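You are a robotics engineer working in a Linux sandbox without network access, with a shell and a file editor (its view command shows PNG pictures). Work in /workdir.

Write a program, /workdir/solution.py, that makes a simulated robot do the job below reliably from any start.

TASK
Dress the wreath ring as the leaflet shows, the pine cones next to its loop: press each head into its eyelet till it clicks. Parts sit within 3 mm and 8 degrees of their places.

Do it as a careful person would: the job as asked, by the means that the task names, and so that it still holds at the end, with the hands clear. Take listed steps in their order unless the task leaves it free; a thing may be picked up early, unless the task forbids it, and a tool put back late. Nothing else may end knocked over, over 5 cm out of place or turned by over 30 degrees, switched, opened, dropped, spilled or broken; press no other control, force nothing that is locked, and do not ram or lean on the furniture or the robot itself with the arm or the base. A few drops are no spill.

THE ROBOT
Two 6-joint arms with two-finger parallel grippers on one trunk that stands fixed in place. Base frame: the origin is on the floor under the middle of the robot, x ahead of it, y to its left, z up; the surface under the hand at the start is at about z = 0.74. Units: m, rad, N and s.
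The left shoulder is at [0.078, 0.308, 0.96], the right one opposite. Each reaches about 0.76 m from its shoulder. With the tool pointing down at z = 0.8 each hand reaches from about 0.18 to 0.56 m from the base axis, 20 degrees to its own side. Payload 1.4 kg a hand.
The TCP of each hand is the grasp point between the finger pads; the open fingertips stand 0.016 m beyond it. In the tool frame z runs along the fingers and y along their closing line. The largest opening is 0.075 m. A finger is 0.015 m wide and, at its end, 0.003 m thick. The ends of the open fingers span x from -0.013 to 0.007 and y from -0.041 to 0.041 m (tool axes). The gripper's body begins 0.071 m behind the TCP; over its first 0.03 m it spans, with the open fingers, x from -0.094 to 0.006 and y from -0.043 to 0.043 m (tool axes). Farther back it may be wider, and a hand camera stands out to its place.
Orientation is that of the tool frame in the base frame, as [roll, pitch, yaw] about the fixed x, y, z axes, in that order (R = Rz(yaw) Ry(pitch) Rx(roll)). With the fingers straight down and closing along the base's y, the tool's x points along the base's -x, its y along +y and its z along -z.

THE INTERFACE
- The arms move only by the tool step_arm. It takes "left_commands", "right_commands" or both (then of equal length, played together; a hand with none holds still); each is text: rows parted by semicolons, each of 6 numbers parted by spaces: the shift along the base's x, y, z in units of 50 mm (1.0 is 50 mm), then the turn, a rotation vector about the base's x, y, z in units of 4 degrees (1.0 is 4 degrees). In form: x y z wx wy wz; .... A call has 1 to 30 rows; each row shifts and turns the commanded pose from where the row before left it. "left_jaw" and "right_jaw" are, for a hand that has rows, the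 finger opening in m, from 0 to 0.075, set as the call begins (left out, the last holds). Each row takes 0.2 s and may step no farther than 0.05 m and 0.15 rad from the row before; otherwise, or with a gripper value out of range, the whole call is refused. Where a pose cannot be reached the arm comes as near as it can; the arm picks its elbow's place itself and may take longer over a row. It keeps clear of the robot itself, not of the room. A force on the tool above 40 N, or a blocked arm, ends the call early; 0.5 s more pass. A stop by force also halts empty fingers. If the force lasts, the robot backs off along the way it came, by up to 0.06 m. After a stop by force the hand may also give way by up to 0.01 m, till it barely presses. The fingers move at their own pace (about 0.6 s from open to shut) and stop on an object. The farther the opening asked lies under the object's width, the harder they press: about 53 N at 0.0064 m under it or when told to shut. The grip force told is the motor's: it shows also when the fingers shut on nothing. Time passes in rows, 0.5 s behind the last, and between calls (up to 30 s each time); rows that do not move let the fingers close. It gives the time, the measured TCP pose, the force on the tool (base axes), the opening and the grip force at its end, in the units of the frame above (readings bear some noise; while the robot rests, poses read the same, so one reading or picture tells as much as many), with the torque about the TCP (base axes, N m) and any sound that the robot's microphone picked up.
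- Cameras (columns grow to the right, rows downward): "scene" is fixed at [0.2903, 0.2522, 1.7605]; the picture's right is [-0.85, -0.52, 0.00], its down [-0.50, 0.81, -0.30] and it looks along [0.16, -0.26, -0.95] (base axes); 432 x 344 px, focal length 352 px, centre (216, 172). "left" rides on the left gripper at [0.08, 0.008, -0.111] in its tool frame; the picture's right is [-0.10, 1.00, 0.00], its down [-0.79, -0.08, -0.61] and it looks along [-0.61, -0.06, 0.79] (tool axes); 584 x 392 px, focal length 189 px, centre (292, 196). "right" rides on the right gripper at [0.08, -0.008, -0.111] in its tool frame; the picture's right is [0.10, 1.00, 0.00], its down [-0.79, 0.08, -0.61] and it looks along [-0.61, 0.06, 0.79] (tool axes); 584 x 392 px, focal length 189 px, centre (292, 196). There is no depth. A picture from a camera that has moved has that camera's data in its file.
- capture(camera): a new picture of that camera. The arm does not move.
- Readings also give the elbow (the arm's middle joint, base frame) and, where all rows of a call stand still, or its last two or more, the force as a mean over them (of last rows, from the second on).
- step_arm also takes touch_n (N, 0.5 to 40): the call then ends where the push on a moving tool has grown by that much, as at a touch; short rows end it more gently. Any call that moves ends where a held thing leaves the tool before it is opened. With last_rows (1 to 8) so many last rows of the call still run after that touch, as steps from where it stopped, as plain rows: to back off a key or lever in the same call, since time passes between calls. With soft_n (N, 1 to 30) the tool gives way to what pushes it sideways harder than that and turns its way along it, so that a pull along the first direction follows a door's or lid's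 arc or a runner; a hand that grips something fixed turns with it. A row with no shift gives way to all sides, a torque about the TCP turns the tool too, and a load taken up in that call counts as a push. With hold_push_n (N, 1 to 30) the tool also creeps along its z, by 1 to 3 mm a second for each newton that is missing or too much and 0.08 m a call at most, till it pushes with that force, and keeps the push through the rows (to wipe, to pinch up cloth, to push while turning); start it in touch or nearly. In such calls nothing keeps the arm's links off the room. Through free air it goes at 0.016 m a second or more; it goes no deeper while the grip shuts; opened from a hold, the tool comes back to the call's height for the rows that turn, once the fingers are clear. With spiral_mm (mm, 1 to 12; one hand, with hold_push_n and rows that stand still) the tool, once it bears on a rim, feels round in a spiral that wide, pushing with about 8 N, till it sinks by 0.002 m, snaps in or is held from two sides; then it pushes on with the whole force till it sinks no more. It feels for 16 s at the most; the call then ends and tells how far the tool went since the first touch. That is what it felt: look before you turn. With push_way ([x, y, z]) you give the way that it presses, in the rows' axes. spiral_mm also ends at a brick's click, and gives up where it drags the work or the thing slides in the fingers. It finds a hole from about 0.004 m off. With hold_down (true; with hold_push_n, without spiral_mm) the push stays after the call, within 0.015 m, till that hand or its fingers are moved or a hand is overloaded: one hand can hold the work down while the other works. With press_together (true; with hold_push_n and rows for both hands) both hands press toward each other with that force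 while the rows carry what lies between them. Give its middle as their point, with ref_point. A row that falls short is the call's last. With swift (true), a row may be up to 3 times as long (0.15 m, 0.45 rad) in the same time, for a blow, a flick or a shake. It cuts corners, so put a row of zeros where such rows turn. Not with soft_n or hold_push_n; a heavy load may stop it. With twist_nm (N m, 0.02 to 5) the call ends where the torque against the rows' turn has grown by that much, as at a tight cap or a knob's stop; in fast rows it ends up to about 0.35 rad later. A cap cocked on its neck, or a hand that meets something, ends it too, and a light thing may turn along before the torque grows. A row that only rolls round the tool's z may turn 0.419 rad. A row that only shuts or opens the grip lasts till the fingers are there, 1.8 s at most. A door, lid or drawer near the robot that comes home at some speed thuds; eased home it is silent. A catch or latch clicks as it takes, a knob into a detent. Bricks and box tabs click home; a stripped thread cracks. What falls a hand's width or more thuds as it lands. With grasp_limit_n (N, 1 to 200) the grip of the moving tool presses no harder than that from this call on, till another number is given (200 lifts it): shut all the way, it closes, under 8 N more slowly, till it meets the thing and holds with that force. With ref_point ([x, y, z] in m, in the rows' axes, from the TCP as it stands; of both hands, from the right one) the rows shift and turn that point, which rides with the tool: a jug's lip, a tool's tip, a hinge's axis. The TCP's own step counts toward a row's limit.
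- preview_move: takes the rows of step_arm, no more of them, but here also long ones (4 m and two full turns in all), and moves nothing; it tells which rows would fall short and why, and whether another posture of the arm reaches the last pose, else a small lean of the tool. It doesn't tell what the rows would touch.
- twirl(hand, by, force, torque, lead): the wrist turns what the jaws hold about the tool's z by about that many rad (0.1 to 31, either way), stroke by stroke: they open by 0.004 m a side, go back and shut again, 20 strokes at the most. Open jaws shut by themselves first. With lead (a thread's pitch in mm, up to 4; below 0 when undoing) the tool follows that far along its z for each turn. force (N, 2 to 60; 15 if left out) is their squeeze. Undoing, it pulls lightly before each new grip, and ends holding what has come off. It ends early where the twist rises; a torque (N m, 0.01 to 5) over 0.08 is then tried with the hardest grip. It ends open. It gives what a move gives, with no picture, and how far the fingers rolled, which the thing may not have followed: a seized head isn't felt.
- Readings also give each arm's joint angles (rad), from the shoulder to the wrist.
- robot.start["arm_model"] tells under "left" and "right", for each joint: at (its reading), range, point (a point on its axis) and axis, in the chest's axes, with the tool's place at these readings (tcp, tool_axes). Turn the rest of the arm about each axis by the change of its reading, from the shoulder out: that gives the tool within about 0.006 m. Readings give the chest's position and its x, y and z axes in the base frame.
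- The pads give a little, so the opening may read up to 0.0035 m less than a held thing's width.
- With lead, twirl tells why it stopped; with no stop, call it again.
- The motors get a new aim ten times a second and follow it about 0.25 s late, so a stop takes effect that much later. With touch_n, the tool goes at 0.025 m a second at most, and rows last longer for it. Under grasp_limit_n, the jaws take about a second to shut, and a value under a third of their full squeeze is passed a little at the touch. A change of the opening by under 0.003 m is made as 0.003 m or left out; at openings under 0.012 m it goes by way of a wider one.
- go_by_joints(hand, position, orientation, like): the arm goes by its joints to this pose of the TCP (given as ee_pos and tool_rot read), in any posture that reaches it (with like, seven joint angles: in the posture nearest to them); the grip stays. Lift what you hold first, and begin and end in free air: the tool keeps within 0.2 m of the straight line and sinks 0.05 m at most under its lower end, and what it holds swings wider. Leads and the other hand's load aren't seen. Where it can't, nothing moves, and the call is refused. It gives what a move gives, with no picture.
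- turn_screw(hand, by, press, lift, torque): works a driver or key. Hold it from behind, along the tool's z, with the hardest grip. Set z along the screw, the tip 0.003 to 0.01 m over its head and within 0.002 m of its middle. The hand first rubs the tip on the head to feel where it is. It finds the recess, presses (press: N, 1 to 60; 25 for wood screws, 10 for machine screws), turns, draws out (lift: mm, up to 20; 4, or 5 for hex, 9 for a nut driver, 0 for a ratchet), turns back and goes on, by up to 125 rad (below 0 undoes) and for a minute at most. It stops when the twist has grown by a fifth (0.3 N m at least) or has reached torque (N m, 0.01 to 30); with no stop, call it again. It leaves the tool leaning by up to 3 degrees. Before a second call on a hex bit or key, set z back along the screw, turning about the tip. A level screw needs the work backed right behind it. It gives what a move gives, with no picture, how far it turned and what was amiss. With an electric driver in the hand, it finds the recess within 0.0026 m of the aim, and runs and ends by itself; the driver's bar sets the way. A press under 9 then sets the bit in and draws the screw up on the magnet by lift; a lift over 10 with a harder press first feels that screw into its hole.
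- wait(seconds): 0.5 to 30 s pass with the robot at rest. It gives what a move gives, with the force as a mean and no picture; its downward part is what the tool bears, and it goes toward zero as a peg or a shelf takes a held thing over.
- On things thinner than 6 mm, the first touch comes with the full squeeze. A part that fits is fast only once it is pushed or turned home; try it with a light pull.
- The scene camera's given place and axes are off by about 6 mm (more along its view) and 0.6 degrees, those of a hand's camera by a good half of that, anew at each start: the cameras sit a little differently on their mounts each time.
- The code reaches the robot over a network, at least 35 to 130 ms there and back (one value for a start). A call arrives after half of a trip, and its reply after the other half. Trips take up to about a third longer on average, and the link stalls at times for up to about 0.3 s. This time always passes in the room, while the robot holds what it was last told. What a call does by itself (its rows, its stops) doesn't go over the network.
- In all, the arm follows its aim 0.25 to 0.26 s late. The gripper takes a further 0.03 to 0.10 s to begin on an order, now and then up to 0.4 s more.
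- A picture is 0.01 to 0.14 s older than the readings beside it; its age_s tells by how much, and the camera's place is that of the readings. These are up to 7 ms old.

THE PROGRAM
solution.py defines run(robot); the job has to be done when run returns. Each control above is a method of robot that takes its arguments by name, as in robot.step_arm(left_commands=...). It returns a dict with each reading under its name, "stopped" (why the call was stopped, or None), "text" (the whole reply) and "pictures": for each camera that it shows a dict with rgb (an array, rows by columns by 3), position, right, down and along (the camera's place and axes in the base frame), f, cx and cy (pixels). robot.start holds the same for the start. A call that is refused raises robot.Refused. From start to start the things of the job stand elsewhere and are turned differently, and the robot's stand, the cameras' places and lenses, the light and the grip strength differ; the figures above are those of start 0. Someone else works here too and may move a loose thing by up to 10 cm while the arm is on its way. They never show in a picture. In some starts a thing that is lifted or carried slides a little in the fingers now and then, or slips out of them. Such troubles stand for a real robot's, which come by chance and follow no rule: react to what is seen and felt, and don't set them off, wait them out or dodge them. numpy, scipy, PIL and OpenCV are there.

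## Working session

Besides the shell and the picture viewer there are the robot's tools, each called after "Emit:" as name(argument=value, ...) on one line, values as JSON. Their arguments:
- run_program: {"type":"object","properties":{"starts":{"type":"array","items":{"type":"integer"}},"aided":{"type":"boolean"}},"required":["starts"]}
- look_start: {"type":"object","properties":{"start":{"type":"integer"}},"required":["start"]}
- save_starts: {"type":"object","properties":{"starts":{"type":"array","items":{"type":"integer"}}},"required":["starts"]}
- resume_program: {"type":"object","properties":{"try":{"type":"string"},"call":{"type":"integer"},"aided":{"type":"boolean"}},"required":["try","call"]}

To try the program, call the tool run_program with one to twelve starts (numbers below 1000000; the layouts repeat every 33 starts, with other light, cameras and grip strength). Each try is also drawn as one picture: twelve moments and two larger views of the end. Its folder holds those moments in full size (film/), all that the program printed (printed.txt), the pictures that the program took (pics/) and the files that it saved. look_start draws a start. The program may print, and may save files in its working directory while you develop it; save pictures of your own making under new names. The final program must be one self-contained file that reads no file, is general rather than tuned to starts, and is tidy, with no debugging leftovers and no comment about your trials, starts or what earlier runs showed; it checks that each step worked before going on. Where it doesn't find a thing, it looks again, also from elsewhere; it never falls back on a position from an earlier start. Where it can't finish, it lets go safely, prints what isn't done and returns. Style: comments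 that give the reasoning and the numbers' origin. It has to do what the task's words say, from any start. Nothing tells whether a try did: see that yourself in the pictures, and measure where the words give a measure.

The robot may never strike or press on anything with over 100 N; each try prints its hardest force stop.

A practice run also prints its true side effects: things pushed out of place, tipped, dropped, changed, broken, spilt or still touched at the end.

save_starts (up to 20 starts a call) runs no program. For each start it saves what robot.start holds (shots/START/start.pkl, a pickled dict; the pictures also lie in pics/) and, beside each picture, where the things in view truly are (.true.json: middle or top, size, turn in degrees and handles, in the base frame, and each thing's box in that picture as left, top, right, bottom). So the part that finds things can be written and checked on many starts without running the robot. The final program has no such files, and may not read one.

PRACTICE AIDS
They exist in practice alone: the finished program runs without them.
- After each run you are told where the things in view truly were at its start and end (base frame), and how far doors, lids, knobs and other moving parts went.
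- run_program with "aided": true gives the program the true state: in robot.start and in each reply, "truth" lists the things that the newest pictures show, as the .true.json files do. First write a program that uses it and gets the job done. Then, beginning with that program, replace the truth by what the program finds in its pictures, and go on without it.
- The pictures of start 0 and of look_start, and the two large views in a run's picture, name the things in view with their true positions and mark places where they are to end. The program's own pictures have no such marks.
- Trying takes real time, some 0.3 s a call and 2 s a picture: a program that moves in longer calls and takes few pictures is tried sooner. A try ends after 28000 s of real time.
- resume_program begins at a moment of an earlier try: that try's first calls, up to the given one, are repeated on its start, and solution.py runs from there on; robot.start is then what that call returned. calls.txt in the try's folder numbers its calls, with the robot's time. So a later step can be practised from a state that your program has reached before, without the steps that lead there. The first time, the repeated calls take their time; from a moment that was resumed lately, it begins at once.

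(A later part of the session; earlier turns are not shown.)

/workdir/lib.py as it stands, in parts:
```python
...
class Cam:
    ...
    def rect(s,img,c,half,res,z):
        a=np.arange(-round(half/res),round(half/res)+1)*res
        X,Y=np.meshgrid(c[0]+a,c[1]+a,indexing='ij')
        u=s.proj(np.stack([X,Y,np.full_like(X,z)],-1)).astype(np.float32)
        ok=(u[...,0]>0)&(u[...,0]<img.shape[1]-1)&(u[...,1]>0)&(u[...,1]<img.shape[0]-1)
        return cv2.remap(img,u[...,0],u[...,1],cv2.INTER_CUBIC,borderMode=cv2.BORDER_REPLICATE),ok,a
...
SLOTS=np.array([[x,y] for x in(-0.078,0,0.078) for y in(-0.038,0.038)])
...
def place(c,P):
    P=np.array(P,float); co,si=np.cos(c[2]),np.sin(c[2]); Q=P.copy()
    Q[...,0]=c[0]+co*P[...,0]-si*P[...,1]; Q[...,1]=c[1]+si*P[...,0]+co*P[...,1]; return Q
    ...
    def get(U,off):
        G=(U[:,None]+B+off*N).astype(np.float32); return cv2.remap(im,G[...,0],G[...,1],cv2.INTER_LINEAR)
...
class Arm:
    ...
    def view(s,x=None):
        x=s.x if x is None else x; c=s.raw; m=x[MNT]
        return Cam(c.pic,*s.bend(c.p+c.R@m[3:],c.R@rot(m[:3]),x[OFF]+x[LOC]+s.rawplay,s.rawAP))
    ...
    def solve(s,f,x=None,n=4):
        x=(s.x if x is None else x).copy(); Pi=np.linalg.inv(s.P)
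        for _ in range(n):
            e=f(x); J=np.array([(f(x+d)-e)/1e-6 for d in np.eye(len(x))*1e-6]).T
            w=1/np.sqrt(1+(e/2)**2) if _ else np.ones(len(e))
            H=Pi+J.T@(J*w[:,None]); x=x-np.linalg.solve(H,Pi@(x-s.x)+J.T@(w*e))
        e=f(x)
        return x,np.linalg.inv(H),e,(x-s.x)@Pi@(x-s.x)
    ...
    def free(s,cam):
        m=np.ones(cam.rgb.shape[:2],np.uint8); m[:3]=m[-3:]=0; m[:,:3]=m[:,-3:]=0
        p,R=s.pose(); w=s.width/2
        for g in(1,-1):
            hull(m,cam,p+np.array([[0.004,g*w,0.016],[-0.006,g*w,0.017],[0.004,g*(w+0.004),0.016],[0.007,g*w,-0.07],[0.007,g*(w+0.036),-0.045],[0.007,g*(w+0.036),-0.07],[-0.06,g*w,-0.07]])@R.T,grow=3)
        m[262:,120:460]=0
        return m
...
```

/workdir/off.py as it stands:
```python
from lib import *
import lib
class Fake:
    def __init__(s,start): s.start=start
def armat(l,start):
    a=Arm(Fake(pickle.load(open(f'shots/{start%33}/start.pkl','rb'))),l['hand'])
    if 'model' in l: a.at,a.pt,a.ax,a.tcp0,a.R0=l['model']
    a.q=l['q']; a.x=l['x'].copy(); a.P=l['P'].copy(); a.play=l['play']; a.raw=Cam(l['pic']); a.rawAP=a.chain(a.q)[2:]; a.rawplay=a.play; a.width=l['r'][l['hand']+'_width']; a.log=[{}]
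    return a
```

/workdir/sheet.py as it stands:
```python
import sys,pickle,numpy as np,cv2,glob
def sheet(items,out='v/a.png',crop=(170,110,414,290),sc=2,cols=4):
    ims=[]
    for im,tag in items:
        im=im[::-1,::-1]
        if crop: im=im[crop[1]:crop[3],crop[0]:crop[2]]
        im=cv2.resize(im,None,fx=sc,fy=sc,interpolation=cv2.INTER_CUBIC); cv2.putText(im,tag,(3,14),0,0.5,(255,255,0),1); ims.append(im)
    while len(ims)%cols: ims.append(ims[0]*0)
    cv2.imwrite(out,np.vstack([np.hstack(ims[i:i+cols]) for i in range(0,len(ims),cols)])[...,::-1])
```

View /workdir/v/a.png

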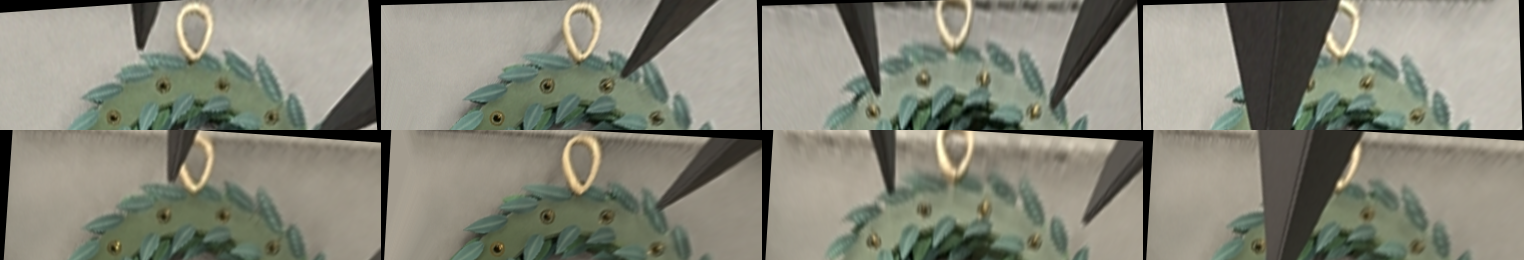

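```bash
cd /workdir && cat > col.py <<'E'
from lib import *
# hue (deg), least and most saturation, least and most brightness
MAT={'table':(0,0,0.0,-1.2,0.6),'wood':(58,0.14,0.9,-1.3,0.6),'cone':(36,0.15,0.6,-3.5,-0.7),'rose':(79,0.13,0.4,-2.0,0.3),
     'succ':(178,0.2,0.8,-3.5,-0.6),'berry':(-2,0.6,2.2,-3.5,-0.3),'leaf':(176,0.1,0.5,-0.6,0.4),'band':(128,0.12,0.4,-1.5,0.4),'stem':(118,0.35,0.9,-2.5,0.1),'finger':(0,0,0,-4,-1.2)}
NAMES=list(MAT)
def feats(rgb,tab):
    L=np.log(cv2.GaussianBlur(rgb.astype(np.float32),(0,0),0.7)+4)-tab
    return L[...,0]-L[...,1],L[...,1]-L[...,2],L[...,1]
def probs(rgb,tab):
    a,b,l=feats(rgb,tab); sg=0.018+0.012*np.exp(-0.7*l); E=[]
    for h,s0,s1,l0,l1 in MAT.values():
        c,s=np.cos(np.radians(h)),np.sin(np.radians(h)); t=np.clip(a*c+b*s,s0,s1); w=sg+0.07*t
        E.append(((a-t*c)**2+(b-t*s)**2)/w**2+((l-np.clip(l,l0,l1))/0.25)**2)
    P=np.exp(-0.5*np.array(E)); return dict(zip(NAMES,(P/(P.sum(0)+0.02)).astype(np.float32)))
def table(cam):
    top,ok,a=cam.rect(cam.rgb.astype(np.float32),[0.5,cam.p[1]*0.6],0.22,0.004,0.74)
    px=np.log(np.maximum(top[ok],0)+4); px=px[px[:,1]>np.log(70)]; t=np.median(px,0)
    for r in(0.08,0.04):
        d=px-t; t=np.median(px[np.hypot(d[:,0]-d[:,1],d[:,1]-d[:,2])<r],0)
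    return t.astype(np.float32)
COL=np.array([(128,128,128),(230,170,90),(110,50,0),(255,255,200),(0,110,160),(255,0,0),(120,220,220),(100,150,60),(0,255,0),(40,40,40)],float)
def paint(P): return np.clip(np.tensordot(np.array(list(P.values())),COL,(0,0)),0,255).astype(np.uint8)
E
cat > t.py <<'E'
from off import *
from col import *
from sheet import sheet
it=[]
for run,st,I in[('009_start1',1,[5,6,9]),('013_start2',2,[8,22,35])]:
    L,R=pickle.load(open(f'runs/{run}/log.pkl','rb')); tab=table(armat(L[0],st).view()); print(tab)
    for i in I: it+=[(L[i]['pic']['rgb'],L[i]['tag']),(paint(probs(L[i]['pic']['rgb'],tab)),'')]
sheet(it,crop=(122,150,462,392),sc=1.25,cols=4)
E
python3 t.py
```

```text
[5.182  5.1563 5.1021]
[5.0388 4.9979 4.8969]
```

View /workdir/v/a.png

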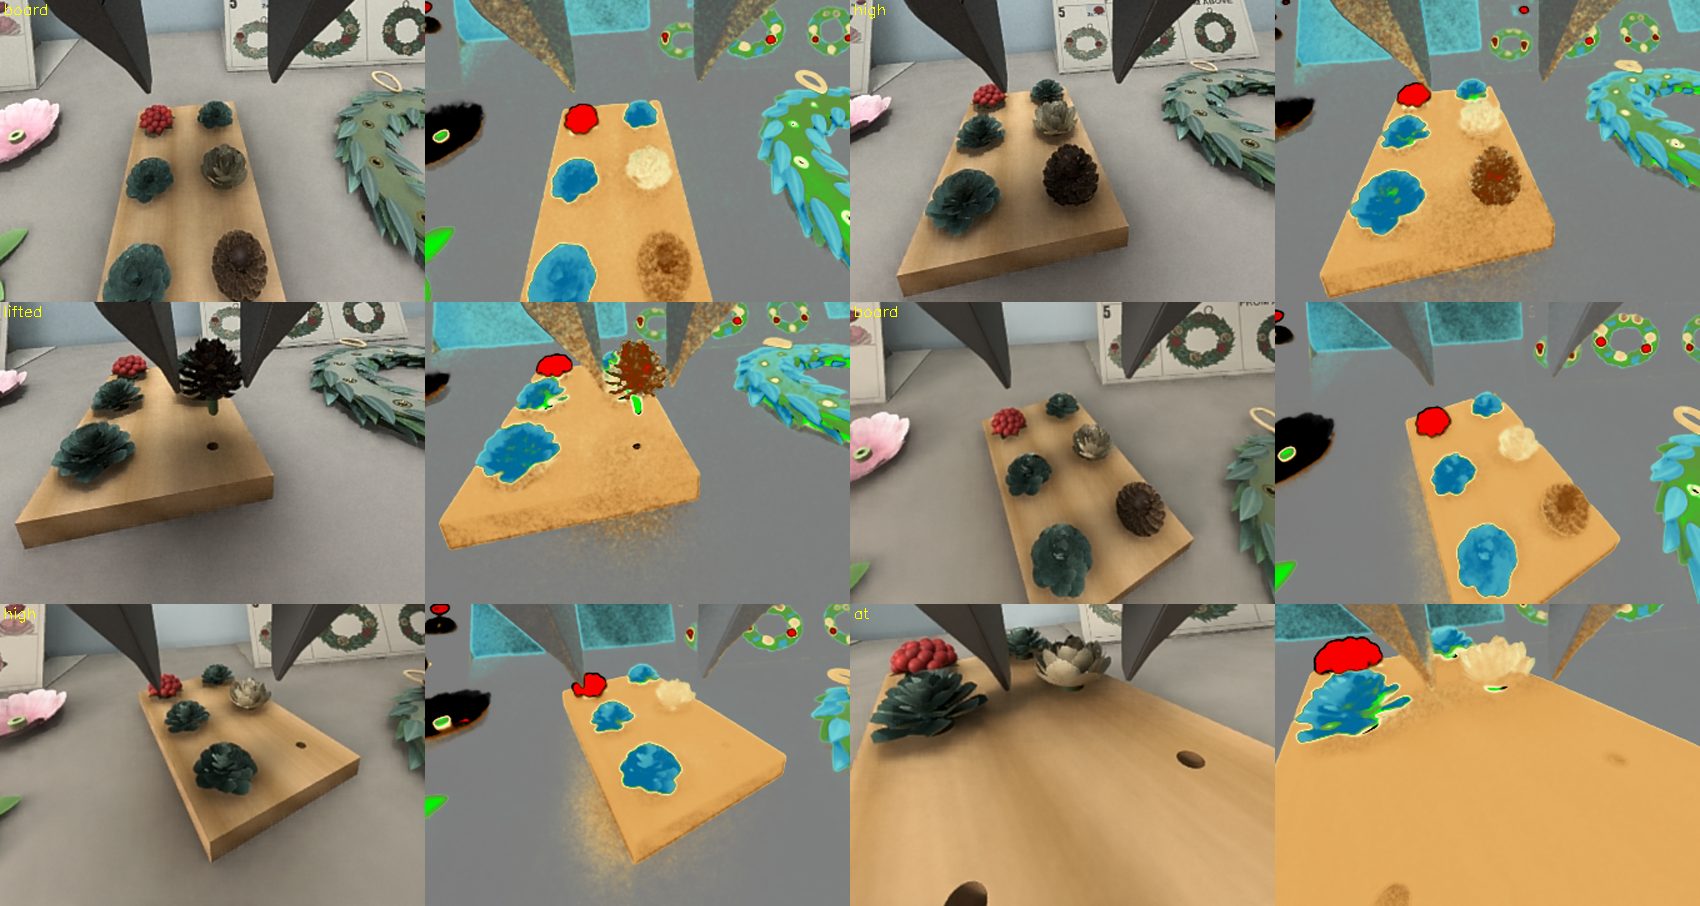

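```bash
cd /workdir && cat > col.py <<'E'
from lib import *
# hue (deg), saturation range, brightness range, roughness range
MAT={'table':(0,0,0.0,-1.4,0.6,0,0.025),'wood':(58,0.14,0.9,-1.4,0.6,0,0.025),'cone':(36,0.13,0.6,-3.5,-0.6,0.05,9),'rose':(77,0.13,0.4,-2.0,0.3,0.04,9),
     'succ':(178,0.2,0.8,-3.5,-0.6,0.03,9),'berry':(-2,0.6,2.2,-3.5,-0.3,0,9),'leaf':(176,0.1,0.5,-0.6,0.4,0,9),'band':(128,0.12,0.4,-1.5,0.4,0,9),'stem':(118,0.35,0.9,-2.5,0.1,0,9),'finger':(0,0,0,-4,-1.2,0,0.04)}
NAMES=list(MAT)
def feats(rgb,tab):
    L=np.log(cv2.GaussianBlur(rgb.astype(np.float32),(0,0),0.7)+4)-tab; l=L[...,1]
    g=np.hypot(*np.gradient(l)); g=cv2.medianBlur(np.clip(g*500,0,255).astype(np.uint8),9).astype(np.float32)/500
    return L[...,0]-l,l-L[...,2],l,g
def probs(rgb,tab):
    a,b,l,g=feats(rgb,tab); sg=0.018+0.012*np.exp(-0.7*l); E=[]
    for h,s0,s1,l0,l1,g0,g1 in MAT.values():
        c,s=np.cos(np.radians(h)),np.sin(np.radians(h)); t=np.clip(a*c+b*s,s0,s1); w=sg+0.07*t
        E.append(((a-t*c)**2+(b-t*s)**2)/w**2+((l-np.clip(l,l0,l1))/0.25)**2+np.minimum(((g-np.clip(g,g0,g1))/0.012)**2,5))
    P=np.exp(-0.5*np.array(E)); return dict(zip(NAMES,(P/(P.sum(0)+0.01)).astype(np.float32)))
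def table(cam):
    top,ok,a=cam.rect(cam.rgb.astype(np.float32),[0.5,cam.p[1]*0.6],0.22,0.004,0.74)
    px=np.log(np.maximum(top[ok],0)+4); px=px[px[:,1]>np.log(70)]; t=np.median(px,0)
    for r in(0.08,0.04):
        d=px-t; t=np.median(px[np.hypot(d[:,0]-d[:,1],d[:,1]-d[:,2])<r],0)
    return t.astype(np.float32)
COL=np.array([(128,128,128),(230,170,90),(110,50,0),(255,255,200),(0,110,160),(255,0,0),(120,220,220),(100,150,60),(0,255,0),(40,40,40)],float)
def paint(P): return np.clip(np.tensordot(np.array(list(P.values())),COL,(0,0)),0,255).astype(np.uint8)
SHAPE={'cone':(0.018,0.019,0.019),'succ':(0.013,0.022,0.012),'rose':(0.017,0.022,0.014),'berry':(0.014,0.021,0.015)}
def head_map(cam,P,kind,c,half,res,free,base=0.758):
    h,a,b=SHAPE[kind]; z=base+h; m=P[kind]+(P['leaf']+P['stem'] if kind=='succ' else 0)
    top,ok,g=cam.rect(np.dstack([m*free,free]).astype(np.float32),c,half+0.045,res,z); top*=ok[...,None]
    d=np.r_[c[:2],z]-cam.p; n=d[:2]/np.linalg.norm(d[:2]); A=np.hypot(a,b*np.linalg.norm(d[:2])/d[2])
    k=np.arange(-int(0.045/res),int(0.045/res)+1)*res; X,Y=np.meshgrid(k,k,indexing='ij')
    r=np.hypot((X*n[0]+Y*n[1])/A,(Y*n[0]-X*n[1])/a); I=np.clip((1-r)/0.2+0.5,0,1); O=np.clip((1.35-r)/0.1,0,1)-I
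    F=lambda k:(lambda f:f[...,0]/np.maximum(f[...,1],0.5))(cv2.filter2D(top,-1,(k/k.sum()).astype(np.float32)))
    sc=F(I)-F(O); X,Y=np.meshgrid(g,g,indexing='ij'); sc[np.maximum(abs(X),abs(Y))>half]=-1
    return sc,np.stack([c[0]+X,c[1]+Y],-1)
def find_head(*a,**k):
    sc,G=head_map(*a,**k); i=np.unravel_index(sc.argmax(),sc.shape); return G[i],sc[i]
E
cat > t.py <<'E'
from off import *
from col import *
from sheet import sheet
it=[]; KIND=['cone','succ','rose','succ','succ','berry']
for run,st,I in[('009_start1',1,[5,6,7,8]),('013_start2',2,[8,9,10,11,21,22,23,24,32,33,34,35])]:
    L,R=pickle.load(open(f'runs/{run}/log.pkl','rb')); tab=table(armat(L[0],st).view())
    for i in I:
        a=armat(L[i],st); cam=a.view(); P=probs(cam.rgb,tab); fr=a.free(cam); o=[]
        for q,k in zip(SLOTS,KIND):
            c=place(a.x[21:24],np.r_[q,0])[:2]; p,s=find_head(cam,P,k,c,0.025,0.001,fr); o.append('%5s %3.0f %3.0f %.2f'%(k,*(p-c)*1e3,s))
        print('%6s'%L[i]['tag'],' |'.join(o))
        if i in(5,6,8,35): it+=[(cam.rgb,L[i]['tag']),(paint(P)*fr[...,None],'')]
sheet(it[:4]+it[6:],crop=(122,150,462,392),sc=1.25,cols=4)
E
python3 t.py
```

```text
 board  cone   1   0 0.58 | succ   1  -1 0.87 | rose   2  -1 0.49 | succ   0  -1 0.80 | succ   2   0 0.76 |berry   2   0 0.81
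  high  cone  -5   1 0.53 | succ  -1  -1 0.79 | rose  12  -2 0.36 | succ   0   0 0.68 | succ   7   1 0.71 |berry  10   1 0.81
  over  cone  -2  -1 0.53 | succ   3   2 0.71 | rose   4  -1 0.46 | succ   7   4 0.62 | succ  15   1 0.47 |berry  -4  -2 0.00
  shut  cone  16  -2 0.67 | succ  13   7 0.59 | rose  21  -4 0.55 | succ  18  13 0.45 | succ  25  -3 0.31 |berry   9 -25 0.00
 board  cone  -1  -2 0.56 | succ  -1  -1 0.84 | rose   1   0 0.56 | succ  -2  -1 0.76 | succ   2   0 0.75 |berry   2   0 0.82
  high  cone  -1  -1 0.59 | succ  -1  -1 0.85 | rose   2   0 0.51 | succ   0   0 0.75 | succ   6   1 0.73 |berry   6   3 0.82
  over  cone  -2  -1 0.57 | succ  -1   0 0.81 | rose   3  -1 0.57 | succ   5   2 0.62 | succ   2   2 0.00 |berry  11   5 0.82
    at  cone  15  -5 0.60 | succ   7   2 0.67 | rose  25  -4 0.63 | succ  18   5 0.60 | succ -13  21 0.00 |berry  25  12 0.81
 board  cone  -8  -7 0.02 | succ  22  14 0.00 | rose   1   0 0.61 | succ   0   0 0.83 | succ   1   1 0.76 |berry   2   1 0.84
  high  cone  25  25 0.03 | succ  -1  -1 0.77 | rose   2  -1 0.51 | succ   0   0 0.66 | succ   8  -2 0.70 |berry   9   2 0.79
  over  cone  11  25 0.03 | succ  -1  -1 0.71 | rose   1   0 0.43 | succ   2   5 0.66 | succ   8  -2 0.58 |berry  10  -1 0.81
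    at  cone  25  25 0.03 | succ   6  -1 0.66 | rose  25  -6 0.45 | succ  21   2 0.61 | succ   8   0 0.30 |berry  25   3 0.83
 board  cone -17  11 0.02 | succ  25   6 0.00 | rose   1   0 0.60 | succ   0   0 0.83 | succ   1   1 0.74 |berry   2   1 0.83
  high  cone -13  18 0.02 | succ  20  17 0.00 | rose   2   0 0.60 | succ   0   0 0.81 | succ   6   0 0.79 |berry   5   2 0.84
  over  cone -25   2 0.01 | succ  22   2 0.00 | rose   1   0 0.55 | succ   2   1 0.75 | succ  14   0 0.63 |berry  10   4 0.80
    at  cone  25  24 0.02 | succ  24  -7 0.00 | rose   9  -2 0.44 | succ  11   6 0.61 | succ  23  -1 0.70 |berry  25  13 0.88
```

View /workdir/v/a.png

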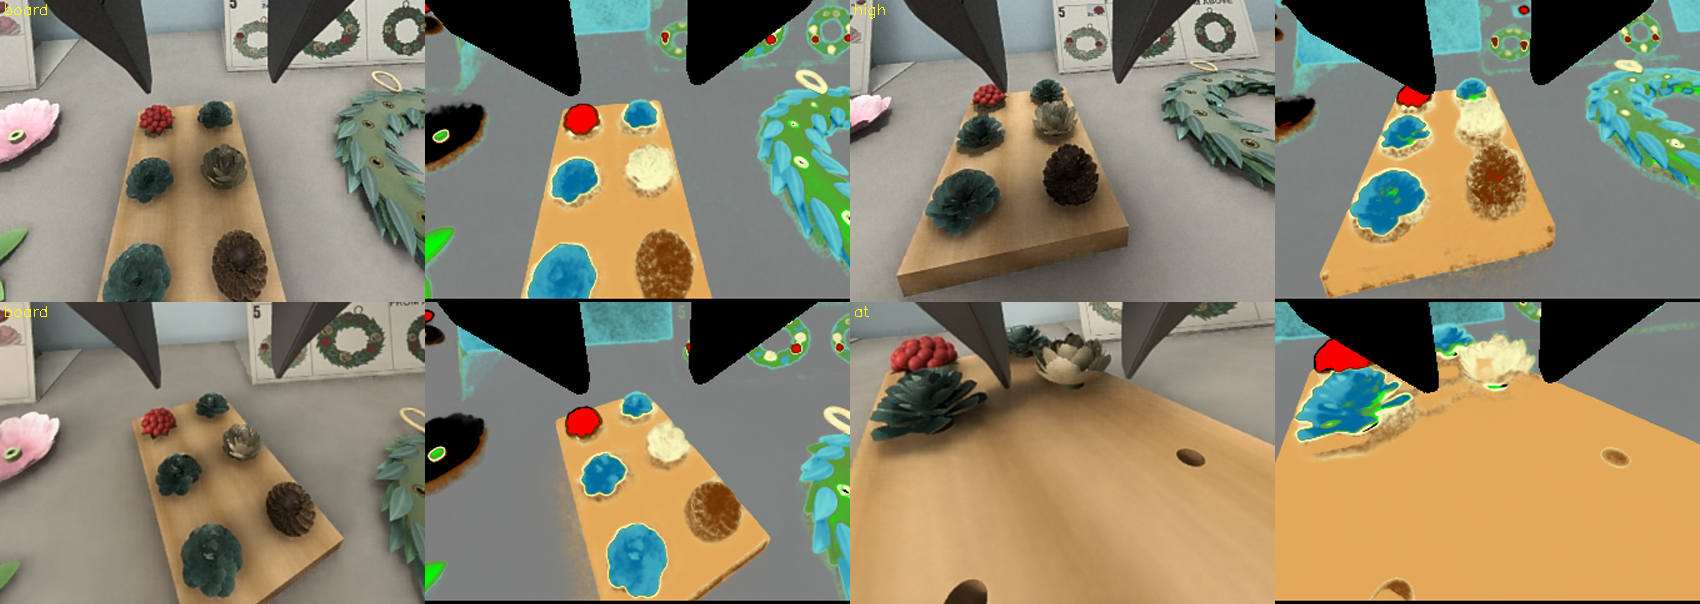

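```bash
cd /workdir && cat > core.py <<'E'
"""Dress the wreath ring: press eleven heads into their eyelets in the leaflet's order.

Everything is found with the hand cameras.  The ring's eyelets double as a calibration
target, because the joint readings are off by some degrees.  Units: m, rad, N.
"""
import cv2
import numpy as np
from scipy import ndimage
from scipy.spatial.transform import Rotation

UP = np.array([0.0, 0.0, 1.0])

# ---------------------------------------------------------------- the kit
TABLE = 0.74
DECK = 0.758            # top of the eyelets, and of the boards that the heads stand in
STEM = 0.014            # length of a stem below its collar
EYELET_RADIUS = 0.102   # the eyelets form a regular 11-gon, the loop between two of them
EYELET_ANGLES = (np.arange(11) + 0.5) * 2 * np.pi / 11
# The leaflet's view from above, counter-clockwise from the loop, and its steps 2 to 5.
PATTERN = ['cone', 'succulent', 'rose', 'berries', 'succulent', 'rose',
           'succulent', 'berries', 'rose', 'succulent', 'cone']
STEPS = ['cone', 'succulent', 'rose', 'berries']
# A head as a spheroid: height of its middle over the collar, radius, half height.
SHAPE = {'cone': (0.018, 0.019, 0.019), 'succulent': (0.013, 0.022, 0.012),
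         'rose': (0.017, 0.022, 0.014), 'berries': (0.014, 0.021, 0.015)}
# Looks of each material beside the grey table: hue in degrees in the plane of log(R/G)
# and log(G/B), then the ranges of saturation, log brightness and roughness.
MATERIALS = {
    'table': (0, (0, 0), (-1.4, 0.6), (0, 0.025)),
    'finger': (0, (0, 0), (-4, -1.2), (0, 0.04)),
    'wood': (58, (0.14, 0.9), (-1.4, 0.6), (0, 0.025)),
    'cone': (36, (0.13, 0.6), (-3.5, -0.6), (0.05, 9)),
    'rose': (77, (0.13, 0.4), (-2.0, 0.3), (0.04, 9)),
    'succulent': (178, (0.2, 0.8), (-3.5, -0.6), (0.03, 9)),
    'berries': (-2, (0.6, 2.2), (-3.5, -0.3), (0, 9)),
    'leaf': (176, (0.1, 0.5), (-0.6, 0.4), (0, 9)),
    'band': (128, (0.12, 0.4), (-1.5, 0.4), (0, 9)),
    'stem': (118, (0.35, 0.9), (-2.5, 0.1), (0, 9)),
}

# ---------------------------------------------------------------- the arm
JOINTS = [0, 1, 3, 4, 5, 6]     # the third reading is a placeholder
SHOULDER, ELBOW, WRIST = 1, 2, slice(3, 5)
STIFFNESS = np.array([80, 80, 80, 10, 10, 10.0])    # N m per rad of command ahead of a joint
FRICTION = np.array([3.5, 14, 9, 7, 6, 5.5]) * 1e-3  # how far a sliding joint trails, rad
BACKLASH = 0.0025               # play of the base joint to either side
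# Leaning the tool forward gives reach and shows the camera the stem under a held head;
# much more lean would lower the camera onto the other heads.
TILT = 0.61
REACH = 0.60                    # from the base joint; farther out the elbow is nearly straight and sways
GRIP_HEIGHT = 0.781             # of the TCP: the pads then lie on the widest part of any head
GRIP_BACK = 0.008               # the leaning pads touch this far ahead of the TCP
TRAVEL = 0.865                  # TCP height at which a held stem clears the tallest head
# The filter's state: joint offsets, camera mount, offsets that vary with posture, ring pose.
OFFSET, MOUNT, LOCAL, RING = slice(0, 6), slice(6, 12), slice(12, 18), slice(18, 21)
LOCAL_SD = np.array([1.5, 1, 1.5, 2, 2.5, 2.5]) * 1e-3


class Dropped(Exception):
    """The held head has left the fingers."""


class GiveUp(Exception):
    """A step cannot be finished."""


def note(*words):
    pass


# ---------------------------------------------------------------- geometry
def turn(vector):
    return cv2.Rodrigues(np.asarray(vector, float))[0]


def turn_of(matrix):
    return Rotation.from_matrix(matrix).as_rotvec()


def nearest_rotation(columns):
    u, _, vt = np.linalg.svd(np.array(columns).T)
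    return u @ vt


def unit(v):
    return v / np.linalg.norm(v, axis=-1, keepdims=True)


def ahead(heading):
    return np.array([np.cos(heading), np.sin(heading), 0.0])


def tool(heading, tilt):
    """Fingers leaning towards the heading, closing level and across it, camera behind."""
    return turn(heading * UP) @ turn([0, -tilt, 0]) @ np.diag([-1.0, 1.0, -1.0])


def circle(radius, z=0.0, count=16):
    a = np.arange(count) * 2 * np.pi / count
    return np.c_[radius * np.cos(a), radius * np.sin(a), np.full(count, z)]


def grid(half, step):
    a = np.arange(-round(half / step), round(half / step) + 1) * step
    return np.stack(np.meshgrid(a, a, indexing='ij'), -1)


def at_height(xy, z):
    xy = np.asarray(xy, float)[..., :2]
    return np.concatenate([xy, np.full(xy.shape[:-1] + (1,), z)], -1)


def eyelets(ring):
    a = EYELET_ANGLES + ring[2]
    return at_height(ring[:2] + EYELET_RADIUS * np.c_[np.cos(a), np.sin(a)], DECK)


def head_body(kind, foot):
    """Points round a head whose collar is at foot."""
    height, radius, half = SHAPE[kind]
    return foot + np.vstack([circle(radius * r, height + half * z)
                             for r, z in ((0.6, -0.9), (1.1, -0.3), (1.1, 0.3), (0.6, 1.0))])


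class View:
    """A pinhole camera at a pose."""

    def __init__(self, picture, place, axes):
        self.place, self.axes, self.f = place, axes, picture['f']
        self.centre = np.array([picture['cx'], picture['cy']]) - 0.5

    def pixel(self, points):
        q = (points - self.place) @ self.axes
        return q[..., :2] / np.maximum(q[..., 2:], 1e-3) * self.f + self.centre

    def ray(self, pixels):
        return at_height((pixels - self.centre) / self.f, 1.0) @ self.axes.T

    def on_level(self, pixels, z):
        d = self.ray(pixels)
        return self.place + d * (z - self.place[2]) / d[..., 2:]

    def paint(self, mask, points):
        """Blank the outline of a convex body in a mask."""
        if ((points - self.place) @ self.axes[:, 2]).min() > 0.01:
            hull = cv2.convexHull(np.clip(self.pixel(points), -3000, 3000).round().astype(np.int32))
            cv2.fillConvexPoly(mask, hull, 0)


def sample(image, pixels, how=cv2.INTER_LINEAR):
    """The image at any array of pixel positions; zero outside of it."""
    flat = pixels.reshape(-1, pixels.shape[-2], 2).astype(np.float32)
    return cv2.remap(image, flat, None, how).reshape(pixels.shape[:-1] + image.shape[2:])


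# ---------------------------------------------------------------- seeing
def table_colour(rgb, view):
    """Log colour of the table, which fills most of the working area: the white balance."""
    area = at_height(grid(0.22, 0.004) + [0.5, 0.6 * view.place[1]], TABLE)
    colours = np.log(sample(rgb, view.pixel(area)).reshape(-1, 3) + 4)
    colours = colours[colours[:, 1] > np.log(70)]     # not the black hand, nor off the picture
    grey = np.median(colours, 0)
    for spread in (0.08, 0.04):
        grey = np.median(colours[np.linalg.norm(np.diff(colours - grey), axis=1) < spread], 0)
    return grey.astype(np.float32)


def materials(rgb, grey):
    """For each material, how likely each pixel shows it."""
    log = np.log(cv2.GaussianBlur(rgb, (0, 0), 0.7) + 4) - grey
    light = log[..., 1]
    red, yellow = log[..., 0] - light, light - log[..., 2]
    # A median of gradients is large on petals and scales, but not along a single edge.
    slope = np.clip(500 * np.hypot(*np.gradient(light)), 0, 255).astype(np.uint8)
    rough = cv2.medianBlur(slope, 9).astype(np.float32) / 500
    noise = 0.018 + 0.012 * np.exp(-0.7 * light)       # dark pixels have noisy colour
    likely = []
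    for hue, saturation, brightness, roughness in MATERIALS.values():
        c, s = float(np.cos(np.radians(hue))), float(np.sin(np.radians(hue)))
        t = np.clip(red * c + yellow * s, *saturation)
        misfit = (((red - t * c) ** 2 + (yellow - t * s) ** 2) / (noise + 0.07 * t) ** 2
                  + ((light - np.clip(light, *brightness)) / 0.25) ** 2
                  + np.minimum(((rough - np.clip(rough, *roughness)) / 0.012) ** 2, 5))
        likely.append(np.exp(-0.5 * misfit))
    return dict(zip(MATERIALS, likely / (sum(likely) + 0.01)))


def disc(inner, outer, step):
    """Averaging kernel over a disc or an annulus."""
    r = np.linalg.norm(grid(outer + step, step), axis=2)
    k = np.clip((outer - r) / step + 0.5, 0, 1) * (np.clip((r - inner) / step + 0.5, 0, 1) if inner else 1)
    return (k / k.sum()).astype(np.float32)


def average(image, inner, outer, step):
    return cv2.filter2D(image, -1, disc(inner, outer, step))


class Shot:
    """One picture of a hand camera; clear is 1 where the hand does not hide the scene."""

    def __init__(self, rgb, view, clear, grey):
        self.rgb, self.view, self.clear, self.grey = rgb, view, clear, grey
        self._likely = None

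    def likely(self, *names):
        if self._likely is None:
            self._likely = materials(self.rgb, self.grey)
        return sum(self._likely[name] for name in names)

    def mean(self, image, points):
        """Mean over each set of points that is in view; it fades if under half of them are."""
        both = sample(np.dstack([image * self.clear, self.clear]), self.view.pixel(points)).mean(-2)
        return both[..., 0] / np.maximum(both[..., 1], 0.5)

    def head_scores(self, kind, middles):
        """How well a head's outline round each middle is filled with its colour, and no more."""
        _, radius, half = SHAPE[kind]
        sight = unit(middles - self.view.place)
        across = unit(np.cross(sight, UP))
        upward = np.cross(across, sight) * np.sqrt(half ** 2 + (radius ** 2 - half ** 2) * sight[..., 2:] ** 2)
        colour = self.likely(kind, 'leaf', 'stem') if kind == 'succulent' else self.likely(kind)

        def rings(*sizes):
            c = np.vstack([circle(size, count=24) for size in sizes])
            return self.mean(colour, middles[..., None, :] + c[:, :1] * radius * across[..., None, :]
                             + c[:, 1:2] * upward[..., None, :])
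        return rings(0.35, 0.6, 0.8, 0.93) - rings(1.07, 1.2, 1.35)

    def find_head(self, kind, near, within, level=DECK):
        middles = at_height(near[:2] + grid(within, 0.001), level + SHAPE[kind][0])
        scores = ndimage.gaussian_filter(self.head_scores(kind, middles), 1)
        best = np.unravel_index(scores.argmax(), scores.shape)
        return middles[best][:2], scores[best]

    def find_heads(self, kind, near, within):
        middles = at_height(near[:2] + grid(within, 0.004), DECK + SHAPE[kind][0])
        scores = self.head_scores(kind, middles)
        peaks = (scores == ndimage.maximum_filter(scores, 15)) & (scores > 0.25)
        return list(zip(middles[peaks][:, :2], scores[peaks]))

    def find_ring(self, near, seated):
        """Rough pose of the ring, and the evidence for its place and for its turn."""
        green = self.likely('band', 'leaf', 'succulent', 'stem')
        bare = self.likely('table')
        centres = at_height(near[:2] + grid(0.2, 0.005), 0)[..., None, :]
        scores = (self.mean(green + self.likely('cone', 'rose', 'berries'),
                            centres + np.vstack([circle(r, DECK, 36) for r in (0.085, 0.102, 0.12)]))
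                  - self.mean(1 - bare, centres + circle(0.035, TABLE)) / 2
                  - self.mean(green, centres + circle(0.155, TABLE + 0.01, 36)) / 2)
        centre = centres[np.unravel_index(scores.argmax(), scores.shape)]
        # The loop is a cream cord round a bare eye, 0.13 to 0.18 m from the centre.
        loop = np.array([0.157, 0, DECK]) + circle(1, count=24) * [0.021, 0.012, 0]
        beside = np.array([0.157, 0, DECK]) + circle(1, count=24) * [0.034, 0.024, 0]
        cream = self.likely('rose', 'wood', 'cone')
        yaws = np.radians(np.arange(-180, 180, 2))
        turns = np.array([turn(yaw * UP).T for yaw in yaws])
        centres = (centre + at_height(grid(0.009, 0.003), 0).reshape(-1, 3))[:, None, None]
        evidence = self.mean(cream, centres + loop @ turns) - self.mean(cream, centres + beside @ turns)
        for k in seated:
            spot = eyelets(np.zeros(3))[k] + circle(0.01, SHAPE[PATTERN[k]][0], 8)
            evidence = evidence + 0.3 * self.mean(self.likely(PATTERN[k]), centres + spot @ turns)
        i, j = np.unravel_index(evidence.argmax(), evidence.shape)
        rival = evidence[:, np.cos(yaws - yaws[j]) < np.cos(0.35)].max()
        return np.r_[(centre[0, :2] + centres[i, 0, 0, :2]) / 2, yaws[j]], scores.max(), evidence[i, j] - rival

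    def eyelet_candidates(self, centre):
        """Pixels of brass-red spots 14 mm wide amid even green, the clearest first."""
        step = 0.001
        points = at_height(centre[:2] + grid(0.16, step), DECK)
        pixels = self.view.pixel(points)
        top = sample(self.rgb, pixels)
        spot, round_it = average(top, 0, 0.007, step) + 4, average(top, 0.009, 0.013, step) + 4

        def red(colour):
            return np.log(colour[..., 0] / colour[..., 1]) - self.grey[0] + self.grey[1]
        fine = cv2.GaussianBlur(red(top + 6), (0, 0), 1)
        spread = average(fine ** 2, 0.009, 0.013, step) - average(fine, 0.009, 0.013, step) ** 2
        score = red(spot) - red(round_it) - 0.7 * np.sqrt(np.maximum(spread, 0))
        score[(red(round_it) > -0.01) | (average(sample(self.clear, pixels), 0, 0.007, step) < 0.95)] = 0
        peaks = (score == ndimage.maximum_filter(score, 15)) & (score > 0.03)
        order = np.argsort(-score[peaks])[:20]
        return pixels[peaks][order], score[peaks][order]

    def eyelet_pixel(self, view, point):
        """Centre of the brass rim near a point, from the contrast across its outer edge."""
        step, reach = 0.0004, 7
        top = sample(np.sqrt(self.rgb), view.pixel(at_height(point[:2] + grid(0.014, step), DECK)), cv2.INTER_CUBIC)
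        top = np.dstack([4 * (top[..., 0] - top[..., 1]), 1.5 * (top[..., 1] - top[..., 2]), 0.7 * top.mean(2)])
        edge = average(top, 0.005, 0.007, step) - average(top, 0.0072, 0.0095, step)
        edge[..., 0] = np.maximum(edge[..., 0], 0)
        middle = slice(len(top) // 2 - reach, len(top) // 2 + reach + 1)
        s = (edge ** 2).sum(2)[middle, middle]
        i, j = np.unravel_index(s.argmax(), s.shape)
        if min(i, j) == 0 or max(i, j) == 2 * reach:
            return None

        def vertex(left, mid, right):
            return 0.5 * (left - right) / (left - 2 * mid + right)
        return view.pixel(point + step * np.array([i - reach + vertex(*s[i - 1:i + 2, j]),
                                                   j - reach + vertex(*s[i, j - 1:j + 2]), 0]))

    def find_stem(self, tip, reach):
        """Pixel of the end of an upright stem (6.4 mm thick, chamfered) expected near tip."""
        view = self.view
        body = tip + np.vstack([circle(0.0022), circle(0.0032, 0.001), circle(0.0032, 0.02)])
        hull = cv2.convexHull(view.pixel(body).astype(np.float32))[:, 0]
        hull = np.vstack([hull, hull[:1]]) - view.pixel(tip)
        length = np.r_[0, np.cumsum(np.linalg.norm(np.diff(hull, axis=0), axis=1))]

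        def outline(shift):
            t = (np.arange(0, length[-1]) + shift) % length[-1]
            return np.c_[np.interp(t, length, hull[:, 0]), np.interp(t, length, hull[:, 1])]
        edge = outline(0)
        normal = unit((outline(0.7) - outline(-0.7))[:, ::-1] * [1, -1])
        normal *= np.sign(((edge - edge.mean(0)) * normal).sum(1, keepdims=True))
        up = view.pixel(tip + 0.006 * UP) - view.pixel(tip)      # the head hides the rest
        edge, normal = edge[edge @ up < up @ up], normal[edge @ up < up @ up]
        end = normal @ unit(up) < -0.5
        weight = np.where(end, 0.5 / end.sum(), 0.5 / (~end).sum())

        def across(image, centres, out):
            return sample(image, centres[:, None] + edge + out * normal)
        green = self.likely('stem') + 0.5 * self.likely('band')
        centres = view.pixel(tip) + grid(reach, 0.5).reshape(-1, 2)
        score = (across(green, centres, -1.5) + across(green, centres, -3)
                 - across(green, centres, 1.5) - across(green, centres, 3)) @ weight / 2
        centres = centres[score.argmax()] + grid(1.5, 0.1).reshape(-1, 2)
        root = np.sqrt(self.rgb + 2)
        contrast = np.linalg.norm(across(root, centres, 0.7) - across(root, centres, -0.7), axis=2) ** 0.7
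        return centres[(contrast @ weight).argmax()], score.max()


# ---------------------------------------------------------------- one arm
class Arm:
    """An arm with its camera: kinematics, a Kalman filter for their errors, and moves."""

    def __init__(self, robot, hand):
        self.robot, self.hand, self.side = robot, hand, 1 if hand == 'left' else -1
        model, chest = robot.start['arm_model'][hand], np.array(robot.start['chest position'])
        self.zero, self.limits = np.array(model['at'])[JOINTS], np.array(model['range'])[JOINTS]
        self.pivots, self.axes = (model['point'] + chest)[JOINTS], unit(np.array(model['axis'])[JOINTS])
        self.tcp0, self.tool0 = model['tcp'] + chest, nearest_rotation(model['tool_axes'])
        self.base = self.pivots[0, :2]
        self.state = np.zeros(21)
        # Spreads: the wrist reads some degrees off, the camera sits some mm and 0.3 degrees off.
        self.cov = np.diag(np.r_[0.008, 0.012, 0.015, 0.03, 0.03, 0.05, [0.004] * 3, [0.003] * 3,
                                 LOCAL_SD, 0.05, 0.05, 0.3] ** 2)
        self.q = self.q_seen = np.array(robot.start[hand + '_joint angles'])[JOINTS]
        self.play = np.zeros(6)
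        self.grey = self.held = None
        self.snapped = False
        self.read(robot.start)
        self.command, self.in_step = self.reading, False

    # -- kinematics
    def chain(self, q):
        """TCP, tool axes, and each joint's axis and pivot at these joint angles."""
        rotation, shift, axes, pivots = np.eye(3), np.zeros(3), [], []
        for axis, pivot, angle in zip(self.axes, self.pivots, q - self.zero):
            axes.append(rotation @ axis)
            pivots.append(rotation @ pivot + shift)
            rotation = rotation @ turn(axis * angle)
            shift = pivots[-1] - rotation @ pivot
        return rotation @ self.tcp0 + shift, rotation @ self.tool0, np.array(axes), np.array(pivots)

    def joints_for(self, place, axes, seed=None):
        """Joint angles for a pose, and by how much they miss it."""
        q, weight = self.q if seed is None else seed, np.array([1, 1, 1, 0.2, 0.2, 0.2])
        lowest = self.limits[:, 0] + 0.3 * (np.arange(6) == ELBOW)     # never a straight elbow
        for _ in range(40):
            p, r, joint_axes, pivots = self.chain(q)
            miss = np.r_[place - p, turn_of(axes @ r.T)] * weight
            if np.linalg.norm(miss) < 1e-6:
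                break
            jac = np.c_[np.cross(joint_axes, p - pivots), joint_axes].T * weight[:, None]
            step = np.linalg.solve(jac.T @ jac + 1e-5 * np.eye(6), jac.T @ miss)
            q = np.clip(q + step * min(1, 0.4 / (abs(step).max() + 1e-9)), lowest, self.limits[:, 1])
        return q, np.linalg.norm(miss)

    def read(self, reply):
        self.reply, self.width = reply, reply[self.hand + '_width']
        self.reading = (np.array(reply[self.hand + '_ee_pos']),
                        Rotation.from_euler('xyz', reply[self.hand + '_tool_rot']).as_matrix())
        # The pose reads steadier than the joint angles do, so take the angles from it.
        told = np.array(reply[self.hand + '_joint angles'])[JOINTS]
        q = self.joints_for(*self.reading, told)[0]
        q = q if abs(q - told).max() < 0.012 else told
        if abs(q[0] - self.q[0]) > 0.0006:
            self.play[0] = np.clip(self.play[0] - q[0] + self.q[0], -BACKLASH, BACKLASH)
        self.q = q
        self.snapped |= 'snap' in reply['text']

    def error(self, state=None):
        state = self.state if state is None else state
        return state[OFFSET] + state[LOCAL] + self.play

    def pose(self):
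        """Where the tool truly is."""
        return self.chain(self.q + self.error())[:2]

    def point(self, tip):
        """A point given in the tool frame, and its motion for a turn of each joint."""
        p, r, axes, pivots = self.chain(self.q + self.error())
        return p + r @ tip, np.cross(axes, p + r @ tip - pivots).T

    def bearing(self, xy):
        return np.arctan2(*(xy[:2] - self.base)[::-1])

    def distance(self, xy):
        return np.linalg.norm(xy[:2] - self.base)

    # -- moves
    def send(self, poses, jaw=None):
        rows = []
        for place, axes in poses:
            row = np.r_[(place - self.command[0]) / 0.05, turn_of(axes @ self.command[1].T) / np.radians(4)]
            rows.append(' '.join('%.5f' % v for v in row))
            self.command = place, axes
        for first in range(0, len(rows), 30):
            order = {self.hand + '_commands': ';'.join(rows[first:first + 30])}
            if jaw is not None:
                order[self.hand + '_jaw'] = jaw
            self.read(self.robot.step_arm(**order))
            if self.reply['stopped'] or 'commanded pose is now' in self.reply['text']:
                note('stop', self.reply['stopped'])
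                self.command, self.in_step = self.reading, False
                break
        if self.held and self.width < 0.025:
            raise Dropped

    def resync(self):
        """Rows are relative, and after a stop their origin is known to some mm only."""
        if not self.in_step:
            place, axes = self.reading
            self.read(self.robot.go_by_joints(
                hand=self.hand, position=list(place), like=self.reply[self.hand + '_joint angles'],
                orientation=list(Rotation.from_matrix(axes).as_euler('xyz'))))
            self.command, self.in_step = (place, axes), True

    def go(self, place, axes, step=0.03, jaw=None):
        """Move straight to a true pose; each joint is sent past its goal by its friction."""
        goal, miss = self.joints_for(np.asarray(place, float), axes, self.q + self.error())
        if miss > 0.001:
            note('unreachable', place, miss)
        goal = goal - self.error()
        way = goal - self.q
        place, axes = self.chain(goal + FRICTION * np.sign(way) * (abs(way) > 0.3 * FRICTION))[:2]
        p, r = self.command
        swing = turn_of(axes @ r.T)
        count = int(max(np.linalg.norm(place - p) / step, np.linalg.norm(swing) / 0.12,
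                        abs(way[ELBOW]) / 0.15)) + 1
        shares = np.arange(1, count + 1) / count
        if goal[ELBOW] < 0.9:     # near full stretch the elbow swings far and settles late
            shares = np.r_[shares[:-1], 1 - np.array([0.6, 0.3, 0.1, 0, 0]) / count]
        self.send([(p + (place - p) * t, turn(swing * t) @ r) for t in shares], jaw)

    def drive(self, *goals):
        """Command joint angles, one row for each set."""
        self.send([self.chain(q)[:2] for q in goals])

    def jaws(self, opening):
        self.send([self.command] * 4, opening)

    def rise(self, z=TRAVEL):
        place, axes = self.pose()
        if place[2] < z - 0.01:
            back = max(self.distance(place) - REACH, 0) * ahead(self.bearing(place))
            if back.any() and place[2] < GRIP_HEIGHT + 0.02:
                self.go(place + 0.03 * UP, axes, 0.012)
            self.go(at_height(place - back, z), axes, 0.02)
        self.resync()

    def park(self):
        self.rise()
        self.go([0.33, 0.32 * self.side, 0.97], tool(0.1 * self.side, 0.4))

    # -- looks
    def view(self, state=None):
        """The last picture's camera, moved by the errors of the joints and of its mount."""
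        state = self.state if state is None else state
        place, axes, joint_axes, pivots = self.as_read
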